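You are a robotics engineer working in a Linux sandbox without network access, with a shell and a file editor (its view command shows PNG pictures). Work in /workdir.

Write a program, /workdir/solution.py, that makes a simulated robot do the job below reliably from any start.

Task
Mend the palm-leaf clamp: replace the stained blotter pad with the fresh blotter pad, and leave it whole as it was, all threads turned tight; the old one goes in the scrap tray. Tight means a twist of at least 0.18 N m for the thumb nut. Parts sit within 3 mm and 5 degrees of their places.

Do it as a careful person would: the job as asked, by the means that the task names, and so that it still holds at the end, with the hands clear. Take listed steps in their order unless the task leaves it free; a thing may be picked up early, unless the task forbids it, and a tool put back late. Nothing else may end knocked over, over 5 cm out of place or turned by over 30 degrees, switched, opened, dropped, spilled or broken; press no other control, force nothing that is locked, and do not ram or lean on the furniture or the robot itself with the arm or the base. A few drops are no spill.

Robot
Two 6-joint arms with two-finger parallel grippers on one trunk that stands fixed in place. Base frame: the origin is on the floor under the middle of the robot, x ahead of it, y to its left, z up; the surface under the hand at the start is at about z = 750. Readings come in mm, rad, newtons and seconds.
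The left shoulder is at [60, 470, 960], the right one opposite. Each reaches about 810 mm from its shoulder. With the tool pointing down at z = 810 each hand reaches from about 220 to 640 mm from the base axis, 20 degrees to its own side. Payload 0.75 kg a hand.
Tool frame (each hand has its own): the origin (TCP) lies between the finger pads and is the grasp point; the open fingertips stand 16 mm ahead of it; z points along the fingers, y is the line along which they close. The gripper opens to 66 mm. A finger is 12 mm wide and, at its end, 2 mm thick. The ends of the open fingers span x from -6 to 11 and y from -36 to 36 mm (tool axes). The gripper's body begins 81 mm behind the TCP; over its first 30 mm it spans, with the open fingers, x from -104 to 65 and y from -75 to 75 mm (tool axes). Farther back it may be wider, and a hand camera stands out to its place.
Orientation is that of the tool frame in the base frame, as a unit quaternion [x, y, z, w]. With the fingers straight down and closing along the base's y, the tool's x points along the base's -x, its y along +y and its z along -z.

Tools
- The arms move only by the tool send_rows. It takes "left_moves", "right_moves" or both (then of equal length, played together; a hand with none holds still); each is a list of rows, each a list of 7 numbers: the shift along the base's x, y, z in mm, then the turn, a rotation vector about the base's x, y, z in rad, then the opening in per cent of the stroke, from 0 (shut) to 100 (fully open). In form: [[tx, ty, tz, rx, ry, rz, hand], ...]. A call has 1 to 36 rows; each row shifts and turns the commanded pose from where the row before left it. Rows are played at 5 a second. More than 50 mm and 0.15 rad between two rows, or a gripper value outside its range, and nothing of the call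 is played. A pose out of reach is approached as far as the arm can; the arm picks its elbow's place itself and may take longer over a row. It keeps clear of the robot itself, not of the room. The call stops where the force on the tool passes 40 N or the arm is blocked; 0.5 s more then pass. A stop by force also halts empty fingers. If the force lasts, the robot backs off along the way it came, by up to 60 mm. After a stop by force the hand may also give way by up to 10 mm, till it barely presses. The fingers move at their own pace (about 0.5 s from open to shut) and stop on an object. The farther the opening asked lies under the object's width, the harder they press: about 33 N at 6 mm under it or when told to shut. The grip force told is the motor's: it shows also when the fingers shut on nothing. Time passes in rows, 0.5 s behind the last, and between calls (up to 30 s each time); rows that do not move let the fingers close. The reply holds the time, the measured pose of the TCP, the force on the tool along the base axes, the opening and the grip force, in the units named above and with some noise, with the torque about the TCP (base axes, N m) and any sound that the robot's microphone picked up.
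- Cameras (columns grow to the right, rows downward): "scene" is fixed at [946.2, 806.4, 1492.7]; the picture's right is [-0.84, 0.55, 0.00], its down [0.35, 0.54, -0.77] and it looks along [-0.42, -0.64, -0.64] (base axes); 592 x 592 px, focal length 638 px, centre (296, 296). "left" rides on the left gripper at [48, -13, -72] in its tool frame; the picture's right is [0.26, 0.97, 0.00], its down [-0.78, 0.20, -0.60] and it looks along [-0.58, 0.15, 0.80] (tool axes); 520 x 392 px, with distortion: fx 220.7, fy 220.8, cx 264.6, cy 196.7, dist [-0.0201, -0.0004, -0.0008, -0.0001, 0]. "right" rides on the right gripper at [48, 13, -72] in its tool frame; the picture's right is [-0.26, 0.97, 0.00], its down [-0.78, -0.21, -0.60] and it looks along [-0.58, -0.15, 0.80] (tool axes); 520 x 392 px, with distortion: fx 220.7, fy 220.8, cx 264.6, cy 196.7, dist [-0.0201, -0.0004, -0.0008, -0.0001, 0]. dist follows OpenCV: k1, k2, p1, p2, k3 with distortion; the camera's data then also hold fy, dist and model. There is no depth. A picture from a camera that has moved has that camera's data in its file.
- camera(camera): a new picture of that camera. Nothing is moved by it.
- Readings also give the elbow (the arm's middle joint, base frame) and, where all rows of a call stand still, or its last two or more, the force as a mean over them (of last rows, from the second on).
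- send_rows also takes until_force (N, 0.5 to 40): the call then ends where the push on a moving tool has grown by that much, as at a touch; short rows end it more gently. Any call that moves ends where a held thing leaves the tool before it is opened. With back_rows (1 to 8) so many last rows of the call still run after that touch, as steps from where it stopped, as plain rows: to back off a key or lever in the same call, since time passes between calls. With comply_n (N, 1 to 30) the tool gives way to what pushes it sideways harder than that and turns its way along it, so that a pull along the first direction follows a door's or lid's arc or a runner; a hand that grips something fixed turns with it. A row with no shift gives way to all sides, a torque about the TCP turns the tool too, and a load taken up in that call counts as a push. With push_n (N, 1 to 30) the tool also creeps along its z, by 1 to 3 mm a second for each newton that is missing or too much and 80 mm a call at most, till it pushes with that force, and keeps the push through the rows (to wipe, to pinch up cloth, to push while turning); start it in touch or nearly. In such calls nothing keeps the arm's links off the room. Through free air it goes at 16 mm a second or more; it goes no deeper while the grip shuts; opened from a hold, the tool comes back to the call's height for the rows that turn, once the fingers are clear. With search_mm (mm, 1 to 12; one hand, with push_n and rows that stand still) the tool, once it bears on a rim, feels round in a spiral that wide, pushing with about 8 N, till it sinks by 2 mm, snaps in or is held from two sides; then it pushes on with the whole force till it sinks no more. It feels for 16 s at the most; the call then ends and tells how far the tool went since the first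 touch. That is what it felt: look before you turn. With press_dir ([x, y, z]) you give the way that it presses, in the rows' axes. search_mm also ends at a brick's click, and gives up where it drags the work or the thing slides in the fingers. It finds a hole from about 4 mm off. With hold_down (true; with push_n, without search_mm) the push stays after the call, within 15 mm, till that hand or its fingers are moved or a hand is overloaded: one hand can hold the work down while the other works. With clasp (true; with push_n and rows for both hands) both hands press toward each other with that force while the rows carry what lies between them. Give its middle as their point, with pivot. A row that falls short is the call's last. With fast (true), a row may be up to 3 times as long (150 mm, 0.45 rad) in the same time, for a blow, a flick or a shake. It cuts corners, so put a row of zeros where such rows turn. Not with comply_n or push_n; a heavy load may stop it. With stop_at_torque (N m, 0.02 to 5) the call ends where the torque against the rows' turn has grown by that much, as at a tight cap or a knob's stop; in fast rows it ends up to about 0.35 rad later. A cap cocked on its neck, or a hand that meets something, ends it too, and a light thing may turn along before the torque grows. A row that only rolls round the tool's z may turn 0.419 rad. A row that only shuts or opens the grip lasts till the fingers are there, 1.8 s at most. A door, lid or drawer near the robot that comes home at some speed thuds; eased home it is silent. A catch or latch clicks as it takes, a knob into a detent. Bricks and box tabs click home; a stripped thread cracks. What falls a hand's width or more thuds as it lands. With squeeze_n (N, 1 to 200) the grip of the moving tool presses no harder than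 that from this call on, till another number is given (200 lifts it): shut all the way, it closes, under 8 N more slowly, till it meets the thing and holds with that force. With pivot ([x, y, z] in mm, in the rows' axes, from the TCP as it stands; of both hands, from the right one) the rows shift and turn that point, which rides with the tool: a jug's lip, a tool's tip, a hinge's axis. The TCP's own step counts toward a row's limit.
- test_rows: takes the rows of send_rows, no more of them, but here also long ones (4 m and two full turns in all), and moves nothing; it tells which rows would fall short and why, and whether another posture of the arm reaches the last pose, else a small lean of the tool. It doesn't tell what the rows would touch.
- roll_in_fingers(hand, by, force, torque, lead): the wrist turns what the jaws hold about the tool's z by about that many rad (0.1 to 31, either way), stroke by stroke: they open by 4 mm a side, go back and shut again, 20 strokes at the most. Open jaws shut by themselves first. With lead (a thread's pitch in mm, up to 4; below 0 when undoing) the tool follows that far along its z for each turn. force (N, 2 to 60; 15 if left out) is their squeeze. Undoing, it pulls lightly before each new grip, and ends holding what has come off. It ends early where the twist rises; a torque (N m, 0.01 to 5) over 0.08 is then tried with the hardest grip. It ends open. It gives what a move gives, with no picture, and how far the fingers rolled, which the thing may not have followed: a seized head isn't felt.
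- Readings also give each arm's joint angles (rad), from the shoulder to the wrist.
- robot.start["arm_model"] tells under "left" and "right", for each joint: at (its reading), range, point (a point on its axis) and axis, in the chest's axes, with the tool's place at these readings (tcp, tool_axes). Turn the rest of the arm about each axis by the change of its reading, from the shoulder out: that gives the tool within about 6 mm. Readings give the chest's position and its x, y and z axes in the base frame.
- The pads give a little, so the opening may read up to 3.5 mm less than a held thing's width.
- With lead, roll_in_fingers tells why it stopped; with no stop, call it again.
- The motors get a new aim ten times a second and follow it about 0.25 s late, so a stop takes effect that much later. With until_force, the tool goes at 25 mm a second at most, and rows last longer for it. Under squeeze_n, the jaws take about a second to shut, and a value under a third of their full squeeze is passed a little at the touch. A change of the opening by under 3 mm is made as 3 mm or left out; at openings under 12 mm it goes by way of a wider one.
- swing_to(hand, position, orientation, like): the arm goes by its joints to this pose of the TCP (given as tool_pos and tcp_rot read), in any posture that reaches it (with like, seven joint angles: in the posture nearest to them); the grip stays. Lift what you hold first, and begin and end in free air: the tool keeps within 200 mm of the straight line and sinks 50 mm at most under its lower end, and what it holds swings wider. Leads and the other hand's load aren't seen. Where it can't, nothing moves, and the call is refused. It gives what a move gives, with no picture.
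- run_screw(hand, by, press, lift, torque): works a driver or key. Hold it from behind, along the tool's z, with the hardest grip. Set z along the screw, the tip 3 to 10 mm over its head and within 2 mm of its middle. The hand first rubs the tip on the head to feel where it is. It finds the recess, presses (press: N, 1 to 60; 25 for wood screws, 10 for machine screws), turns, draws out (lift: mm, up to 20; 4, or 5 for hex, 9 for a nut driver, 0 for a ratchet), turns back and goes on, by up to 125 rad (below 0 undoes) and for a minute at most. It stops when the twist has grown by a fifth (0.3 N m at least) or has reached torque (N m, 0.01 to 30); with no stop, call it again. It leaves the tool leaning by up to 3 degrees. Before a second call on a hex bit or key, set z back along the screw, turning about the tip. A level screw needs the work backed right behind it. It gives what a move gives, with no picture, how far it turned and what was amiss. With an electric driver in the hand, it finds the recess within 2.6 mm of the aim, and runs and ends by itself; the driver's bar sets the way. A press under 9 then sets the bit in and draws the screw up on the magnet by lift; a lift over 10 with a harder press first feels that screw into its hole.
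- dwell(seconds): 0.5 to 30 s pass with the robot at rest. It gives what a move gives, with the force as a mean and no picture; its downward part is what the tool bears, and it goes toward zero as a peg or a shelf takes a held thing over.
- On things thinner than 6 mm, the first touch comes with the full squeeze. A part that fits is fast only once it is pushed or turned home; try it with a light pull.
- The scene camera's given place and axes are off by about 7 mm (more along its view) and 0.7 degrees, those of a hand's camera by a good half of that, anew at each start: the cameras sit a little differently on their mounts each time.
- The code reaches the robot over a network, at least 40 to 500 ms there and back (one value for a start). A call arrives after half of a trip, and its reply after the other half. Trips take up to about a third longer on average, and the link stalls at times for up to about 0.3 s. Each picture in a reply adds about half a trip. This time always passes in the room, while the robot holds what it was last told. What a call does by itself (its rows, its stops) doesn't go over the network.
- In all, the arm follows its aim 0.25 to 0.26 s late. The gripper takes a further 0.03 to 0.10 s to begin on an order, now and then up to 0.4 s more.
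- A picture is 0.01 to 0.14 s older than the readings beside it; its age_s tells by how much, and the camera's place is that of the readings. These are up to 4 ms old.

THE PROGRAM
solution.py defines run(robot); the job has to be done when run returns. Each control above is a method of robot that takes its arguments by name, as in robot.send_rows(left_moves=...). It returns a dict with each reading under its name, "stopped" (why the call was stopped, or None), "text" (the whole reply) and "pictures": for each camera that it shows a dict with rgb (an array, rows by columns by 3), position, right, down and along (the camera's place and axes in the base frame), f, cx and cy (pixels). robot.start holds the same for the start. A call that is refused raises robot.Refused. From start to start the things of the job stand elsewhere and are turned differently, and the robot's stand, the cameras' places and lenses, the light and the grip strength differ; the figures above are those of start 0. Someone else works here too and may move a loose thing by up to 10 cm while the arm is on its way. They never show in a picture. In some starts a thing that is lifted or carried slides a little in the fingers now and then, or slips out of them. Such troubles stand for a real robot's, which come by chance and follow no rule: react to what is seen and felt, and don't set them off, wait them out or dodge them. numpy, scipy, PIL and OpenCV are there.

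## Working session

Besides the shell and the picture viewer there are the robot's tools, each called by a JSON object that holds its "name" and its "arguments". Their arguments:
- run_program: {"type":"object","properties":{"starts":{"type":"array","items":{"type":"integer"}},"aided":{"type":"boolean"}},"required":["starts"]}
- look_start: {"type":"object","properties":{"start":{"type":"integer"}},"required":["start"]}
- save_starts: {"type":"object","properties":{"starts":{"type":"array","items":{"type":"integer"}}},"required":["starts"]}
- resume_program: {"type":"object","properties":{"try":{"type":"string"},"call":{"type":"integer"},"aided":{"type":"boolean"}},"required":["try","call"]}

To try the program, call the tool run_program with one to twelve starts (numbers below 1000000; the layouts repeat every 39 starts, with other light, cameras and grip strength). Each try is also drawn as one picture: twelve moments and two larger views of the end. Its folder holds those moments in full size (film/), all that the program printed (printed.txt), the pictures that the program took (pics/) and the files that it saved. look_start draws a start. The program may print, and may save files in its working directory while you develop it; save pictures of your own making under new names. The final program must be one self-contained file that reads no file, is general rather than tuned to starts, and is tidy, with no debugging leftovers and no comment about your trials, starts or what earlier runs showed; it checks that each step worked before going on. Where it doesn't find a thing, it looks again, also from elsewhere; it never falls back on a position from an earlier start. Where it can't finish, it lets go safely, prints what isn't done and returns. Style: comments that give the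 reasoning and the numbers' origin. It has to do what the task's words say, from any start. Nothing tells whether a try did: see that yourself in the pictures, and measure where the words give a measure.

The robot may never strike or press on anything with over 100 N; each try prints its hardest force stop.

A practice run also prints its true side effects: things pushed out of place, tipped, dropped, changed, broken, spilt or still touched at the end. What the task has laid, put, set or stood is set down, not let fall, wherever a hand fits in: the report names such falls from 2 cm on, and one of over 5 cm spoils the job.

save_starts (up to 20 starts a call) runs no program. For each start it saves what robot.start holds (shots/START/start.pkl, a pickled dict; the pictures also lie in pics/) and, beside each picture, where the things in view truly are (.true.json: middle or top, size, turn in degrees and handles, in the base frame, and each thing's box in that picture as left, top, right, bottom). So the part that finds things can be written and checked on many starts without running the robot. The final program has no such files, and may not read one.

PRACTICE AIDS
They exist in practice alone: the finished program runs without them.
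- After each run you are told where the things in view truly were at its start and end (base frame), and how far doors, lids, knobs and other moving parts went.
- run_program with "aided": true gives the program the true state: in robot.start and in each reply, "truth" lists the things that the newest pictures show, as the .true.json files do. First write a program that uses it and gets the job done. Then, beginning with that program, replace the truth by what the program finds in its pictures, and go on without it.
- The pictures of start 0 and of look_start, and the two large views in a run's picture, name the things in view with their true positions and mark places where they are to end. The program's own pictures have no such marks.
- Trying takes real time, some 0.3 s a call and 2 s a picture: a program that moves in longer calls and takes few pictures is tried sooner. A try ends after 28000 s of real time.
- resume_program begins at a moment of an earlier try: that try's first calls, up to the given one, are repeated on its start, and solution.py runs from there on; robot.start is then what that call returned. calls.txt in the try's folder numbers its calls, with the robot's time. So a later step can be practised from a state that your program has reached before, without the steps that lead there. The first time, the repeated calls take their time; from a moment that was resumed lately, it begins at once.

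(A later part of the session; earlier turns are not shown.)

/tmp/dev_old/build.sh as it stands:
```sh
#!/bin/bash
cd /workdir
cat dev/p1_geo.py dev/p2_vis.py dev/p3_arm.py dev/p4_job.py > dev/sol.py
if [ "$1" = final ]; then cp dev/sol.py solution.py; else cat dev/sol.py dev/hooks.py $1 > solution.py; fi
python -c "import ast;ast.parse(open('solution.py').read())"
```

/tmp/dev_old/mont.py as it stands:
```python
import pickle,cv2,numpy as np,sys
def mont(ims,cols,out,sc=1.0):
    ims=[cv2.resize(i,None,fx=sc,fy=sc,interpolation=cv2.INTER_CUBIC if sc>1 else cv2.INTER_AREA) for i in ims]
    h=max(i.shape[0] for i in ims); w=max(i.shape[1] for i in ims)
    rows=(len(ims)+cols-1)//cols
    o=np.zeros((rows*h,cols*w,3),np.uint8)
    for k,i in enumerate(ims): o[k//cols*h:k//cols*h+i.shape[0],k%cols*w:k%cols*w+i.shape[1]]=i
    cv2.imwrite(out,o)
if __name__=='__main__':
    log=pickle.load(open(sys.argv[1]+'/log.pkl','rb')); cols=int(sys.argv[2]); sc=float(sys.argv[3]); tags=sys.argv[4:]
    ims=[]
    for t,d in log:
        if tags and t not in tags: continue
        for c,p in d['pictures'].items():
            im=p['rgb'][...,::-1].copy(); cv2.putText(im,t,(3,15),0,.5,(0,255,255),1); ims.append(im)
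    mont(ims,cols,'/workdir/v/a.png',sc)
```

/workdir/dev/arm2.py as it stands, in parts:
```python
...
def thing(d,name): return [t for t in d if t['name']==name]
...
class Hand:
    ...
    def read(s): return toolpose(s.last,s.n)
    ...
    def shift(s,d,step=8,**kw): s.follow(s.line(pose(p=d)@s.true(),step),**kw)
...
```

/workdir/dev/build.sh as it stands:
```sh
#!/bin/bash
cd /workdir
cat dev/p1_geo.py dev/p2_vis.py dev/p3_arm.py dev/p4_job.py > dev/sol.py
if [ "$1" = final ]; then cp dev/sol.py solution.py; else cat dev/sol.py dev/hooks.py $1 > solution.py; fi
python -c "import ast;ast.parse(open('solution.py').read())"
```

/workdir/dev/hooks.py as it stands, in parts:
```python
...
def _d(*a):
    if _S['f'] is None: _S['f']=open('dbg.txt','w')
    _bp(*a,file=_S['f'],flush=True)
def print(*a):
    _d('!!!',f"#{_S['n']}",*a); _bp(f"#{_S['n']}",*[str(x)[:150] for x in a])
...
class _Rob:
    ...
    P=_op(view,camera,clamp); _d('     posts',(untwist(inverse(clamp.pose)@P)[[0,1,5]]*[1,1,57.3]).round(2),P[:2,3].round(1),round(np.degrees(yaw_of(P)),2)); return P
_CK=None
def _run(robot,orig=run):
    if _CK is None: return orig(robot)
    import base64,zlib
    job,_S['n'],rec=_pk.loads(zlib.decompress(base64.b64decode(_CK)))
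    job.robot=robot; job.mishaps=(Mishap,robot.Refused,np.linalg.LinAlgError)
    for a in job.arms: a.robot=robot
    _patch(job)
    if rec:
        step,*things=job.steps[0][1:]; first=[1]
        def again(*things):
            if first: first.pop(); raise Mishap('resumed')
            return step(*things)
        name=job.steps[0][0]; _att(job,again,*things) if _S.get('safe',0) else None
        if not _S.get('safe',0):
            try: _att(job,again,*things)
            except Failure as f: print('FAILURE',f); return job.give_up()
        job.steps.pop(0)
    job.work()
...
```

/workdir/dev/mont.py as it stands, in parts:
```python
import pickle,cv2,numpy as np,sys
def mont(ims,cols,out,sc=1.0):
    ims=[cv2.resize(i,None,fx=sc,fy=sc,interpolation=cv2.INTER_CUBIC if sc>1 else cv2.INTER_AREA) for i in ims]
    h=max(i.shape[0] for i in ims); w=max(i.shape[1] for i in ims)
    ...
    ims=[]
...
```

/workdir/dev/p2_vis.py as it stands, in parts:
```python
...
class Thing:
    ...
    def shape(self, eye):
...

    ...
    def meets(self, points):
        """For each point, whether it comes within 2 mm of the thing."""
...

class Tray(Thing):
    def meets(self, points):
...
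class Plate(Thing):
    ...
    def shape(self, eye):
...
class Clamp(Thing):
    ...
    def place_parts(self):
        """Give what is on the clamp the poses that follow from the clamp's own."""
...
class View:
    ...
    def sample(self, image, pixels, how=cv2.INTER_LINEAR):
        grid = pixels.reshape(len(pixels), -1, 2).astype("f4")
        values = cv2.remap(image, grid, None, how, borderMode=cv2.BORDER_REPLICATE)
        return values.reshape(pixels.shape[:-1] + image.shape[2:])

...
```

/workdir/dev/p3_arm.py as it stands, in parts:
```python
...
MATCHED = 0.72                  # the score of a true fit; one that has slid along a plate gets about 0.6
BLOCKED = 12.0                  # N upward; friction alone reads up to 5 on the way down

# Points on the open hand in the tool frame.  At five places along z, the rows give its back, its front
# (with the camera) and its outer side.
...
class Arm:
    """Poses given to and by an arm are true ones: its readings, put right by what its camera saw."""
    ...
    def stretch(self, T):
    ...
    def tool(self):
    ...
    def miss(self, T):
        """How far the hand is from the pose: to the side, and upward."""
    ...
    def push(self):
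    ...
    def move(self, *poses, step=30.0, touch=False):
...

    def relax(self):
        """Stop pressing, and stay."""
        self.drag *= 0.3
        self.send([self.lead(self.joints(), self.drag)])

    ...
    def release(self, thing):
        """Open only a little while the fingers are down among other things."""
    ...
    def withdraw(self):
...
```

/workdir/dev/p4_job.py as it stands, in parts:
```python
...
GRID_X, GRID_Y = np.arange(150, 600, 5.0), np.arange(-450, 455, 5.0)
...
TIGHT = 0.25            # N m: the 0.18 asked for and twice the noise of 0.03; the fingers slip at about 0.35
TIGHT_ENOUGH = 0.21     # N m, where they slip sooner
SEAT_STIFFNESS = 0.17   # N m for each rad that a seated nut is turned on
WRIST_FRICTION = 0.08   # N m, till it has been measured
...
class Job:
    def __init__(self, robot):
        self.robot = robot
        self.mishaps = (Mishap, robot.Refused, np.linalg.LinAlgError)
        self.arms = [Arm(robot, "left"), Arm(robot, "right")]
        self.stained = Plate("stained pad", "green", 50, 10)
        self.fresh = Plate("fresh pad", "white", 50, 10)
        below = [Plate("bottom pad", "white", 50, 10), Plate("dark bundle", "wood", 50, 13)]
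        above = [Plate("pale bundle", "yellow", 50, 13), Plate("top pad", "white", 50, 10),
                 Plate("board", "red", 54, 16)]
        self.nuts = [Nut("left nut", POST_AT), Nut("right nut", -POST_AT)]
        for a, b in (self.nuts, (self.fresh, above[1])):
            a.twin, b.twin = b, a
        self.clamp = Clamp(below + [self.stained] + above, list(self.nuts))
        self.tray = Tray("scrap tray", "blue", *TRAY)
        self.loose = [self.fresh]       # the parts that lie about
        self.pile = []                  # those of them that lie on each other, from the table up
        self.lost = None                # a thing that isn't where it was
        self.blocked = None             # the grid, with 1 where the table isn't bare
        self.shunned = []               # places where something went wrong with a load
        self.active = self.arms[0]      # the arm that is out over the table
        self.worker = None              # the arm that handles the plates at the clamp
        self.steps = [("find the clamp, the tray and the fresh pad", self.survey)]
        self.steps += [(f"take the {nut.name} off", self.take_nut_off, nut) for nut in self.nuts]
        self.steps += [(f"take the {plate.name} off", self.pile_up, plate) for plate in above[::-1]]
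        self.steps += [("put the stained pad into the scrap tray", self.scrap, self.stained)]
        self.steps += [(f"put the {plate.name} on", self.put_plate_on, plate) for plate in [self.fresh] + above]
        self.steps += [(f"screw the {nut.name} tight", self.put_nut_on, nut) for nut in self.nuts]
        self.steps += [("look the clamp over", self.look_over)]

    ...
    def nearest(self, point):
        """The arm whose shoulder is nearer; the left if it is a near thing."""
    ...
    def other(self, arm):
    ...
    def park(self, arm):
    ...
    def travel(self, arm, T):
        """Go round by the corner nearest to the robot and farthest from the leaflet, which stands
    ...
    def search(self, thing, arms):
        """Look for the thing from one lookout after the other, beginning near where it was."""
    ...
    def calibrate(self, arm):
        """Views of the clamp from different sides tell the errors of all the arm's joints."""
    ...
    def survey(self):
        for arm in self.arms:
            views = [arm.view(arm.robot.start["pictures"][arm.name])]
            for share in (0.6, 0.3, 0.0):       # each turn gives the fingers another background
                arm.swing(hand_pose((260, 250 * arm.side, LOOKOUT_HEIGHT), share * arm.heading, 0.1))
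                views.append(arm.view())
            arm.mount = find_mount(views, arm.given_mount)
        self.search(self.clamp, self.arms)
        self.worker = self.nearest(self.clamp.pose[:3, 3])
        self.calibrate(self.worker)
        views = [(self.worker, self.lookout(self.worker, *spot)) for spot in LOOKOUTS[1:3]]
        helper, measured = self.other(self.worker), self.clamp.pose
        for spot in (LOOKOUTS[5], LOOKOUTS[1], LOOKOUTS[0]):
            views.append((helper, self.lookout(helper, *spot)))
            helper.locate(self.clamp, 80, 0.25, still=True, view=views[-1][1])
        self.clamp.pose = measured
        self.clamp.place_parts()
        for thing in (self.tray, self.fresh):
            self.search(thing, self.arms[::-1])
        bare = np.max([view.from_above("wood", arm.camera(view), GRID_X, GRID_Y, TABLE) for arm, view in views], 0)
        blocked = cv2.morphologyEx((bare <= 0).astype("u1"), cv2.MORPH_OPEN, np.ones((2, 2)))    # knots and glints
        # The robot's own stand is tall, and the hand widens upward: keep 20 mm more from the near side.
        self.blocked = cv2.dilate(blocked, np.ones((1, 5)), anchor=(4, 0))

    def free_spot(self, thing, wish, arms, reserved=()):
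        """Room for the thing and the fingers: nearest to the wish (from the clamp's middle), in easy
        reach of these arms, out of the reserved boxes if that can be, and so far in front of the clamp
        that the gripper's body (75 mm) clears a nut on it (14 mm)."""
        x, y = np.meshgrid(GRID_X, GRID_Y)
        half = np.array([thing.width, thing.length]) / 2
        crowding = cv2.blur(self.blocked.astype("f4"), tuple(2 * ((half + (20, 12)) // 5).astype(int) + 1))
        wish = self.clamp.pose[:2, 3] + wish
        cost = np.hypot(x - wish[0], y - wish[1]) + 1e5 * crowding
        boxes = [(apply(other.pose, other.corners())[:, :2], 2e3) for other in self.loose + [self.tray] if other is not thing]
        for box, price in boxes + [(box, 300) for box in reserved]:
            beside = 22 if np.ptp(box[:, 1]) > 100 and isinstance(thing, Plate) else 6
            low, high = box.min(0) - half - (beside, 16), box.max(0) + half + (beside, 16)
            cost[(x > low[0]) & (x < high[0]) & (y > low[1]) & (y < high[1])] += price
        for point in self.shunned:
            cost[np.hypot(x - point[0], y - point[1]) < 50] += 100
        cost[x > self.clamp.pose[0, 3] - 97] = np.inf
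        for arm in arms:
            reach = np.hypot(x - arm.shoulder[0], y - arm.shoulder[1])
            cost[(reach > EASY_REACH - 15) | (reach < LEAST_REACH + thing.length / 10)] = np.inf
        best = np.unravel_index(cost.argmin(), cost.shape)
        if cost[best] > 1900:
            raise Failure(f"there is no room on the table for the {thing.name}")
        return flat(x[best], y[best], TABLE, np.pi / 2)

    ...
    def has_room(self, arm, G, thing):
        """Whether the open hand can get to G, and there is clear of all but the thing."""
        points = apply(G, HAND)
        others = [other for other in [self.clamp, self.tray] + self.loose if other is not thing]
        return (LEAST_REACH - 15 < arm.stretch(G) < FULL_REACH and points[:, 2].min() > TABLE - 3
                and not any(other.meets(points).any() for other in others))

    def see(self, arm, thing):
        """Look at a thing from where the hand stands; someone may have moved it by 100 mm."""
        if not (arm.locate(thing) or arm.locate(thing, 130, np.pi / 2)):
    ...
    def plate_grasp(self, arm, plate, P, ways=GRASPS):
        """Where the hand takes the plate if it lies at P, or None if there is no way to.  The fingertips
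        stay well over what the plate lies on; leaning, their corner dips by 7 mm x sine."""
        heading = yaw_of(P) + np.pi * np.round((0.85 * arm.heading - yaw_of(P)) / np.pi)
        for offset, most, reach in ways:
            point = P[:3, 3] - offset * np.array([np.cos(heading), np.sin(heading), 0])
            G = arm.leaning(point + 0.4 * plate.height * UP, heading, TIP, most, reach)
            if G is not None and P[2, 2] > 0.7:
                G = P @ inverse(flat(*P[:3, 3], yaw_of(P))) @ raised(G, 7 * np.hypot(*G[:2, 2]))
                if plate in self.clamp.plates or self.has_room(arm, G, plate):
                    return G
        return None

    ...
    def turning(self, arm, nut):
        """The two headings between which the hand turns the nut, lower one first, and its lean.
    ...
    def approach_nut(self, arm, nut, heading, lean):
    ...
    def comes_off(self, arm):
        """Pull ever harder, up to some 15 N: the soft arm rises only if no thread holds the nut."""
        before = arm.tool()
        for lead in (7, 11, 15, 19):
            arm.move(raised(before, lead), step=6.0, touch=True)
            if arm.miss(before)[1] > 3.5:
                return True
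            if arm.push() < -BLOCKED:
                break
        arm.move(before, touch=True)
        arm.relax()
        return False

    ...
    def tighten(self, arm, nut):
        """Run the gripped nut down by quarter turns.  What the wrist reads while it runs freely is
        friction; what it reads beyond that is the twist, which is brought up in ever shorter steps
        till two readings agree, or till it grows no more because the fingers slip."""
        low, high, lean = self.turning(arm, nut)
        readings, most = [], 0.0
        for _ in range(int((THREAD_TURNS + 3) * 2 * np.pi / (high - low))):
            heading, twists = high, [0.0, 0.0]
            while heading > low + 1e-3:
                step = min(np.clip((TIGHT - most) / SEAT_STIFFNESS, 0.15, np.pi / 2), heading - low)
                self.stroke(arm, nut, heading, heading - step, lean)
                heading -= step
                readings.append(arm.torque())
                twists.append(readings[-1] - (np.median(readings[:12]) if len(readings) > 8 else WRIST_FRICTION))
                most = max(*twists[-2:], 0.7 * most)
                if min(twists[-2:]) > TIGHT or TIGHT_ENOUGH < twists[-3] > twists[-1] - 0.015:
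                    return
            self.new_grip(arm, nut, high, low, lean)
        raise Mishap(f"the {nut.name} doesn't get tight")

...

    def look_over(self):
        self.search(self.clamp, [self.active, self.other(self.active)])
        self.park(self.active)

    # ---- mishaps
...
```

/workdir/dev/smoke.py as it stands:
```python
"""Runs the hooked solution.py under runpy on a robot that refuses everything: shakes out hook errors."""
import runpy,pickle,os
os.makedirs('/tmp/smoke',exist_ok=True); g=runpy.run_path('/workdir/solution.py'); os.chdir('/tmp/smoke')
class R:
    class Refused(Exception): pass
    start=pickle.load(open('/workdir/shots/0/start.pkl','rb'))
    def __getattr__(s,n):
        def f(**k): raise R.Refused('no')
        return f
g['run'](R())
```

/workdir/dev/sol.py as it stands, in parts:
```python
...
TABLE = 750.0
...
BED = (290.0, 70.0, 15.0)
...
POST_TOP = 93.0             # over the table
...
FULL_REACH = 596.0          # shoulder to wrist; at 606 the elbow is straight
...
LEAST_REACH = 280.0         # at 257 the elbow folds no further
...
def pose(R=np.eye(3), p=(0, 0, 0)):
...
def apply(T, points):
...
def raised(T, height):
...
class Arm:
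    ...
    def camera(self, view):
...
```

```bash
cd /workdir && python - <<'E'
import re
def sub(f,a,b):
    s=open(f).read(); assert s.count(a)==1,(f,a,s.count(a)); open(f,'w').write(s.replace(a,b))
V,A,J='dev/p2_vis.py','dev/p3_arm.py','dev/p4_job.py'
sub(V,'''        grid = pixels.reshape(len(pixels), -1, 2).astype("f4")
''','''        if not pixels.size:
            return np.zeros(pixels.shape[:-1] + image.shape[2:])
        grid = pixels.reshape(len(pixels), -1, 2).astype("f4")
''')
sub(A,'''BLOCKED = 12.0                  # N upward; friction alone reads up to 5 on the way down
''','''BLOCKED = 12.0                  # N upward; friction alone reads up to 5 on the way down
HELD_FAST = 10.0                # N downward; friction alone reads up to 8 on the way up
''')
sub(A,'''    def relax(self):''','''    def slide(self, shift):
        """Lead the soft arm ever further, till it has drawn what it grips over the table by the shift."""
        start, lead = self.tool(), np.zeros(3)
        for _ in range(10):
            rest = shift - (self.tool() - start)[:3, 3] * (1, 1, 0)
            if rest @ shift < 0.2 * np.linalg.norm(shift):
                break
            lead += rest * 2.5 / max(np.linalg.norm(rest), 1.5)
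            self.move(pose(p=lead) @ start, touch=True)

    def relax(self):''')
sub(J,'SEAT_STIFFNESS = 0.17 ','SEAT_STIFFNESS = 0.28 ')
sub(J,'''np.linalg.LinAlgError)''','''ValueError)      # the last from a fit without a solution''')
sub(J,'''        self.shunned = []''','''        self.leaflet = None             # the same, with 1 only where the tall leaflet stands
        self.origin = None              # where the clamp stood, and how the arm stood that saw it there
        self.shunned = []''')
sub(J,'''        self.steps += [("look the clamp over", self.look_over)]''','''        self.steps += [("set the clamp straight and look it over", self.finish)]''')
sub(J,'''        self.calibrate(self.worker)
''','''        self.calibrate(self.worker)
        self.origin = self.clamp.pose, self.worker.tool(), self.worker.error
''')
sub(J,'''        helper, measured = self.other(self.worker), self.clamp.pose
''','''        helper = self.other(self.worker)
''')
sub(J,'''        self.clamp.pose = measured
''','''        self.clamp.pose = self.origin[0]
''')
sub(J,'''        # The robot's own stand is tall''','''        # The leaflet is what lies beyond the bare strip in front, past the clamp's left end.
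        left = GRID_Y[:, None] > self.clamp.pose[1, 3] + BED[0] / 2 + 20
        self.leaflet = blocked * left * (np.cumsum(blocked == 0, 1) > 12)
        # The robot's own stand is tall''')
sub(J,'''        boxes = [(apply(other''','''        # The hand's back stands out 104 mm; its side, 75 mm, passes over 30 mm of the leaflet's sloping front.
        cost += 1000.0 * cv2.dilate(self.leaflet, np.ones((30, 12)), anchor=(0, 0))
        boxes = [(apply(other''')
sub(J,'''        others = [other for other in [self.clamp, self.tray] + self.loose if other is not thing]
        return (LEAST_REACH - 15 < arm.stretch(G) < FULL_REACH and points[:, 2].min() > TABLE - 3
                and not any(other.meets(points).any() for other in others))
''','''        others = [other for other in [self.clamp, self.tray] + self.loose if other is not thing]
        rows = np.searchsorted(GRID_Y[:-1], points[:, 1] - 10)
        columns = np.searchsorted(GRID_X[:-1], points[:, 0] - 0.35 * (points[:, 2] - TABLE))
        return (LEAST_REACH - 15 < arm.stretch(G) < FULL_REACH and points[:, 2].min() > TABLE - 3
                and not self.leaflet[rows, columns].any() and not any(other.meets(points).any() for other in others))
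''')
sub(J,'''        """Pull ever harder, up to some 15 N: the soft arm rises only if no thread holds the nut."""
        before = arm.tool()
        for lead in (7, 11, 15, 19):
            arm.move(raised(before, lead), step=6.0, touch=True)
            if arm.miss(before)[1] > 3.5:
                return True
            if arm.push() < -BLOCKED:
                break
''','''        """Pull ever harder, by some 4 N a step: the soft arm rises only if no thread holds the nut."""
        before = arm.tool()
        for lead in np.arange(3, 20, 2):
            arm.move(raised(before, lead), touch=True)
            if arm.miss(before)[1] > 3.5:
                return True
            if arm.push() < -HELD_FAST:
                break
''')
sub(J,'''                step = min(np.clip((TIGHT - most) / SEAT_STIFFNESS, 0.15, np.pi / 2), heading - low)
''','''                step = (TIGHT - most) / SEAT_STIFFNESS * (2 if nut.turns > 0.7 else 1)
                step = min(np.clip(step, 0.15, np.pi / 2), heading - low)
''')
sub(J,'''    def look_over(self):
        self.search(self.clamp, [self.active, self.other(self.active)])
        self.park(self.active)
''','''    def finish(self):
        """Turning the nuts makes the clamp creep over the table.  Seen from the same pose as at first, that
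        shows to half a mm.  It is drawn back one end at a time, which takes too little force to tip it."""
        origin, station, error = self.origin
        for count in range(5, -1, -1):
            self.travel(self.worker, station)
            self.worker.error = error
            self.see(self.worker, self.clamp)
            self.clamp.place_parts()
            shifts = {nut: apply(origin - self.clamp.pose, (nut.post, 0, 0)) * (1, 1, 0) for nut in self.nuts}
            nut = max(shifts, key=lambda nut: np.linalg.norm(shifts[nut]))
            if np.linalg.norm(shifts[nut]) < 2.0 or not count:
                break
            arm = self.nearest(nut.pose[:3, 3])
            self.approach_nut(arm, nut, *self.turning(arm, nut)[1:])
            arm.slide(shifts[nut])
            arm.release(nut)
            arm.withdraw()
        self.park(self.active)
''')
H='dev/hooks.py'
sub(H,'np.linalg.LinAlgError)','ValueError)')
sub(H,"_CK=None\n","""_sl=Arm.slide
def slide(self,shift):
    b=self.tool()[:3,3]; _d('     slide',shift); _sl(self,shift); _d('     slid',self.tool()[:3,3]-b)
Arm.slide=slide
_CK=None
""")
E
cat dev/maps.py; dev/build.sh; for s in 0 1 9 22; do python dev/mock.py $s | tail -1 | cut -c1-300; done
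```

```text
import sys,glob,pickle; sys.path.insert(0,'/workdir/dev')
import sol; from sol import *
from mont import mont
ims=[]
for run in sorted(glob.glob('/workdir/runs/'+sys.argv[1]+'*')):
    cks=sorted(glob.glob(run+'/ck_*.pkl'),key=lambda f:int(f.split('_')[-1][:-4]))
    if len(cks)<2: continue
    job=pickle.load(open(cks[1],'rb'))[0]
    if job.blocked is None: continue
    k=3; im=cv2.cvtColor(cv2.resize(255-120*job.blocked,None,fx=k,fy=k,interpolation=0),8)
    px=lambda p:(int((p[0]-GRID_X[0])/5*k+k/2),int((p[1]-GRID_Y[0])/5*k+k/2))
    def box(P,t,c):
        q=apply(P,t.corners())[[0,2,6,4]]; cv2.polylines(im,[np.array([px(p) for p in q])],True,c,1)
    for t in (job.clamp,job.tray,job.fresh): box(t.pose,t,(255,0,0))
    try:
        for nut in job.nuts:
            arm=job.nearest(nut.pose[:3,3]); S=job.nut_spot(arm,nut); box(S,nut,(0,160,200)); nut.pose=S; job.loose.append(nut)
        S=job.pile_spot(job.fresh); box(S,job.fresh,(0,0,255)); b=job.clamp.plates[-1]; b.pose=S; job.loose.append(b)
        box(job.passing_spot(job.stained),job.fresh,(0,160,0))
    except (Failure,AttributeError) as f: print(run,f)
    cv2.putText(im,run.split('/')[-1][4:],(100,15),0,.5,(0,0,255),1); ims.append(im[::-1])
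mont(ims,8,'/workdir/v/a.png',1.0)
643 1219 777 {'left nut': np.float64(-0.28259071325670765), 'right nut': np.float64(-0.30068257578935637)} {'clamp': array([410.,  65., 750.]), 'fresh pad': array([410. ,  65.5, 788. ]), 'scrap tray': array([ 380., -275.,  750.]), 'stained pad': array([ 379.6, -275.3,  754. ]), 'pale bundle': array(
644 1224 778 {'left nut': np.float64(-0.282589184972933), 'right nut': np.float64(-0.29969148290848113)} {'clamp': array([460., 115., 750.]), 'fresh pad': array([460. , 115.5, 788. ]), 'scrap tray': array([ 430., -225.,  750.]), 'stained pad': array([ 429.5, -225.3,  754. ]), 'pale bundle': array([4
645 1226 775 {'left nut': np.float64(-0.28256813360787963), 'right nut': np.float64(-0.302304705118162)} {'clamp': array([510., 115., 750.]), 'fresh pad': array([509.8, 115.3, 788. ]), 'scrap tray': array([ 480., -225.,  750.]), 'stained pad': array([ 479.7, -225.3,  754. ]), 'pale bundle': array([5
513 920 662 {'left nut': np.float64(-0.2827392315093865), 'right nut': np.float64(-0.28243010813413716)} {'clamp': array([410., -35., 750.]), 'fresh pad': array([409.9, -35.6, 788. ]), 'scrap tray': array([ 380., -375.,  750.]), 'stained pad': array([ 380.4, -374.9,  754. ]), 'pale bundle': array([4
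```

```bash
cd /workdir && python - <<'E'
s=open('dev/maps.py').read()
s=s.replace("    k=3; im=cv2.cvtColor(cv2.resize(255-120*job.blocked,","    job.leaflet=job.blocked*(GRID_Y[:,None]>job.clamp.pose[1,3]+165)*(np.cumsum(job.blocked==0,1)>8)\n    k=2; im=cv2.cvtColor(cv2.resize(255-100*job.blocked-80*job.leaflet,").replace('mont(ims,8','mont(ims,5')
open('dev/maps.py','w').write(s)
E
python dev/maps.py 027
```

```text
Traceback (most recent call last):
  File "/workdir/dev/maps.py", line 8, in <module>
    job=pickle.load(open(cks[1],'rb'))[0]
        ~~~~~~~~~~~^^^^^^^^^^^^^^^^^^^
AttributeError: 'Job' object has no attribute 'look_over'. Did you mean: 'look_for'?
```

View /workdir/v/a.png

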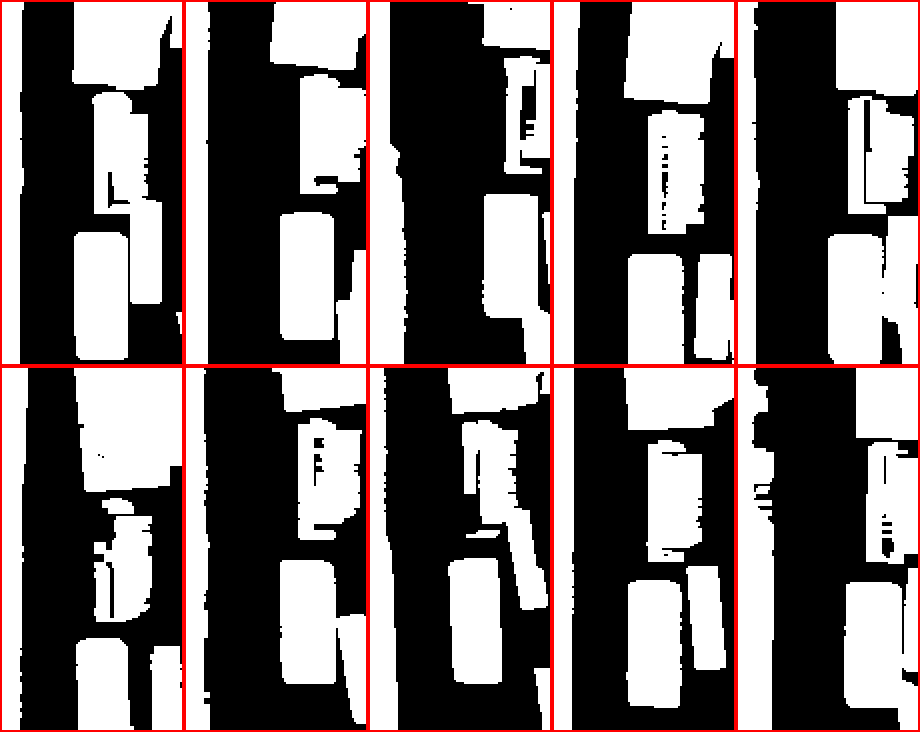

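```bash
cd /workdir && sed -i 's/^ims=\[\]/Job.look_over=Job.finish; ims=[]/' dev/maps.py && echo "Job.look_over=Job.finish" >> dev/hooks.py && python dev/maps.py 027
```

```text
(no output)
```

View /workdir/v/a.png

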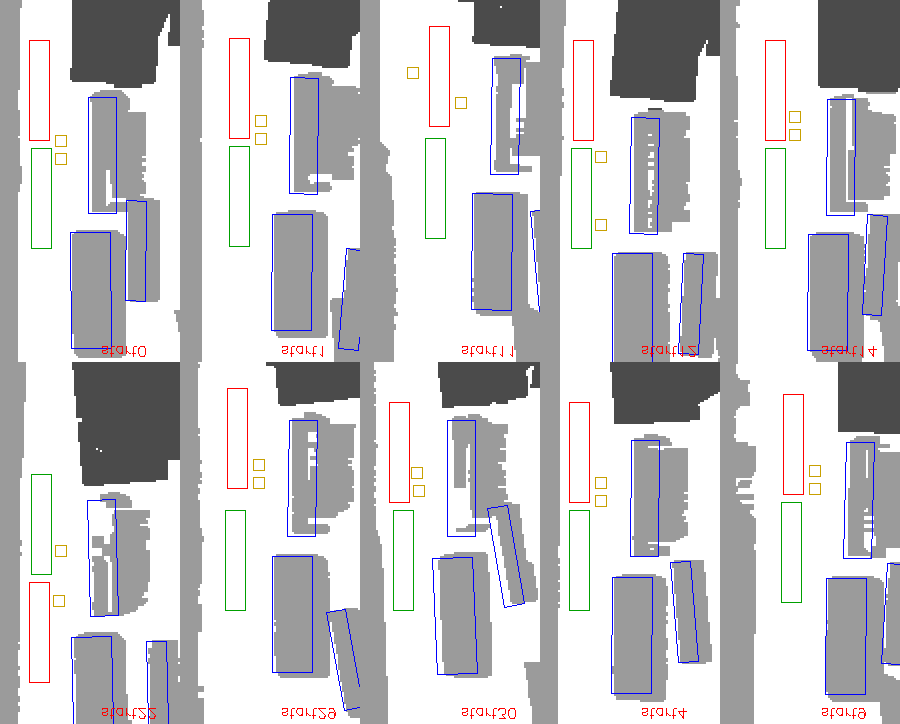

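```bash
cd /workdir && python - <<'E'
def sub(f,a,b):
    s=open(f).read(); assert s.count(a)==1,(f,a,s.count(a)); open(f,'w').write(s.replace(a,b))
J='dev/p4_job.py'
sub(J,'''        left = GRID_Y[:, None] > self.clamp.pose[1, 3] + BED[0] / 2 + 20
        self.leaflet = blocked * left * (np.cumsum(blocked == 0, 1) > 12)
''','''        beyond = (GRID_Y[:, None] > self.clamp.pose[1, 3] + BED[0] / 2 + 15) & (np.cumsum(blocked == 0, 1) > 12)
        self.leaflet = cv2.morphologyEx(blocked * beyond, cv2.MORPH_OPEN, np.ones((7, 7)))
''')
sub(J,'''                if plate in self.clamp.plates or self.has_room(arm, G, plate):''','''                if P[2, 3] > TABLE + POST_TOP or plate in self.clamp.plates or self.has_room(arm, G, plate):''')
E
cat > dev/chaos.py <<'E'

# ======== practice only: open the fingers in mid-carry, to see how things land and whether they are got back
_C=dict(trig=None,done=set(),rng=None,stop_after='put the stained pad into the scrap tray')
def _truth(rob,tag):
    for cam in ('scene',):
        t=rob.camera(camera=cam).get('truth') or []
    _d('   '+tag,[(x['name'],x['centre'],x['yaw'],x['tilt']) for x in t if 'centre' in x and 'book' not in x['name'] and x['name'] not in('leaflet','dark leaf bundle','scrap tray')])
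_lift=Job.lift
def lift(self,arm,thing):
    if _C['rng'] is None: _C['rng']=np.random.default_rng(int(abs(self.arms[0].home[0,3])*1000)+_SEED)
    on=thing in self.clamp.plates or thing in self.clamp.nuts
    _C['trig']=None; _lift(self,arm,thing)
    if on and thing.name not in _C['done'] and _C['rng'].random()<_P[isinstance(thing,Nut)]:
        _C['trig']=_C['rng'].uniform(0,75); _C['done'].add(thing.name); _C['thing']=thing
Job.lift=lift
_SEED=0; _P=(1,1)
_ga=_Rob.__getattr__
def _ga2(s,n):
    f=_ga(s,n)
    if n!='send_rows': return f
    def g(**k):
        if _C['trig'] is None: return f(**k)
        key=[x for x in k if x.endswith('_moves')][0]; rows=k[key]
        for i,r in enumerate(rows):
            d=np.hypot(*r[:2])
            if d>_C['trig'] and d>5:
                a=_C['trig']/d; _C['trig']=None
                new=rows[:i]+[[a*x for x in r[:6]]+[r[6]]]+[[.7*x for x in r[:6]]+[min(100,r[6]+45)],[0]*6+[min(100,r[6]+45)]]
                rep=dict(f(**{key:new})); rep['stopped']='CHAOS '+_C['thing'].name; _truth(s,'FELL '+_C['thing'].name); return rep
            _C['trig']-=d
        return f(**k)
    return g
_Rob.__getattr__=_ga2
_att2=Job.attempt
def attempt(self,step,*things):
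    name=self.steps[0][0]
    try: _att2(self,step,*things)
    except Failure as f:
        print('STEP FAILED',name,f); _truth(self.robot,'LEFT')
        if self.active.held or self.blocked is None: raise
        self.lost=None
        for t in self.loose: t.askew=False
        if things and things[0] in self.clamp.plates+self.clamp.nuts: raise
    if name==_C['stop_after']: del self.steps[1:]
Job.attempt=attempt
E
dev/build.sh dev/chaos.py && python dev/smoke.py | tail -2 | cut -c1-200
```

```text
END None
```

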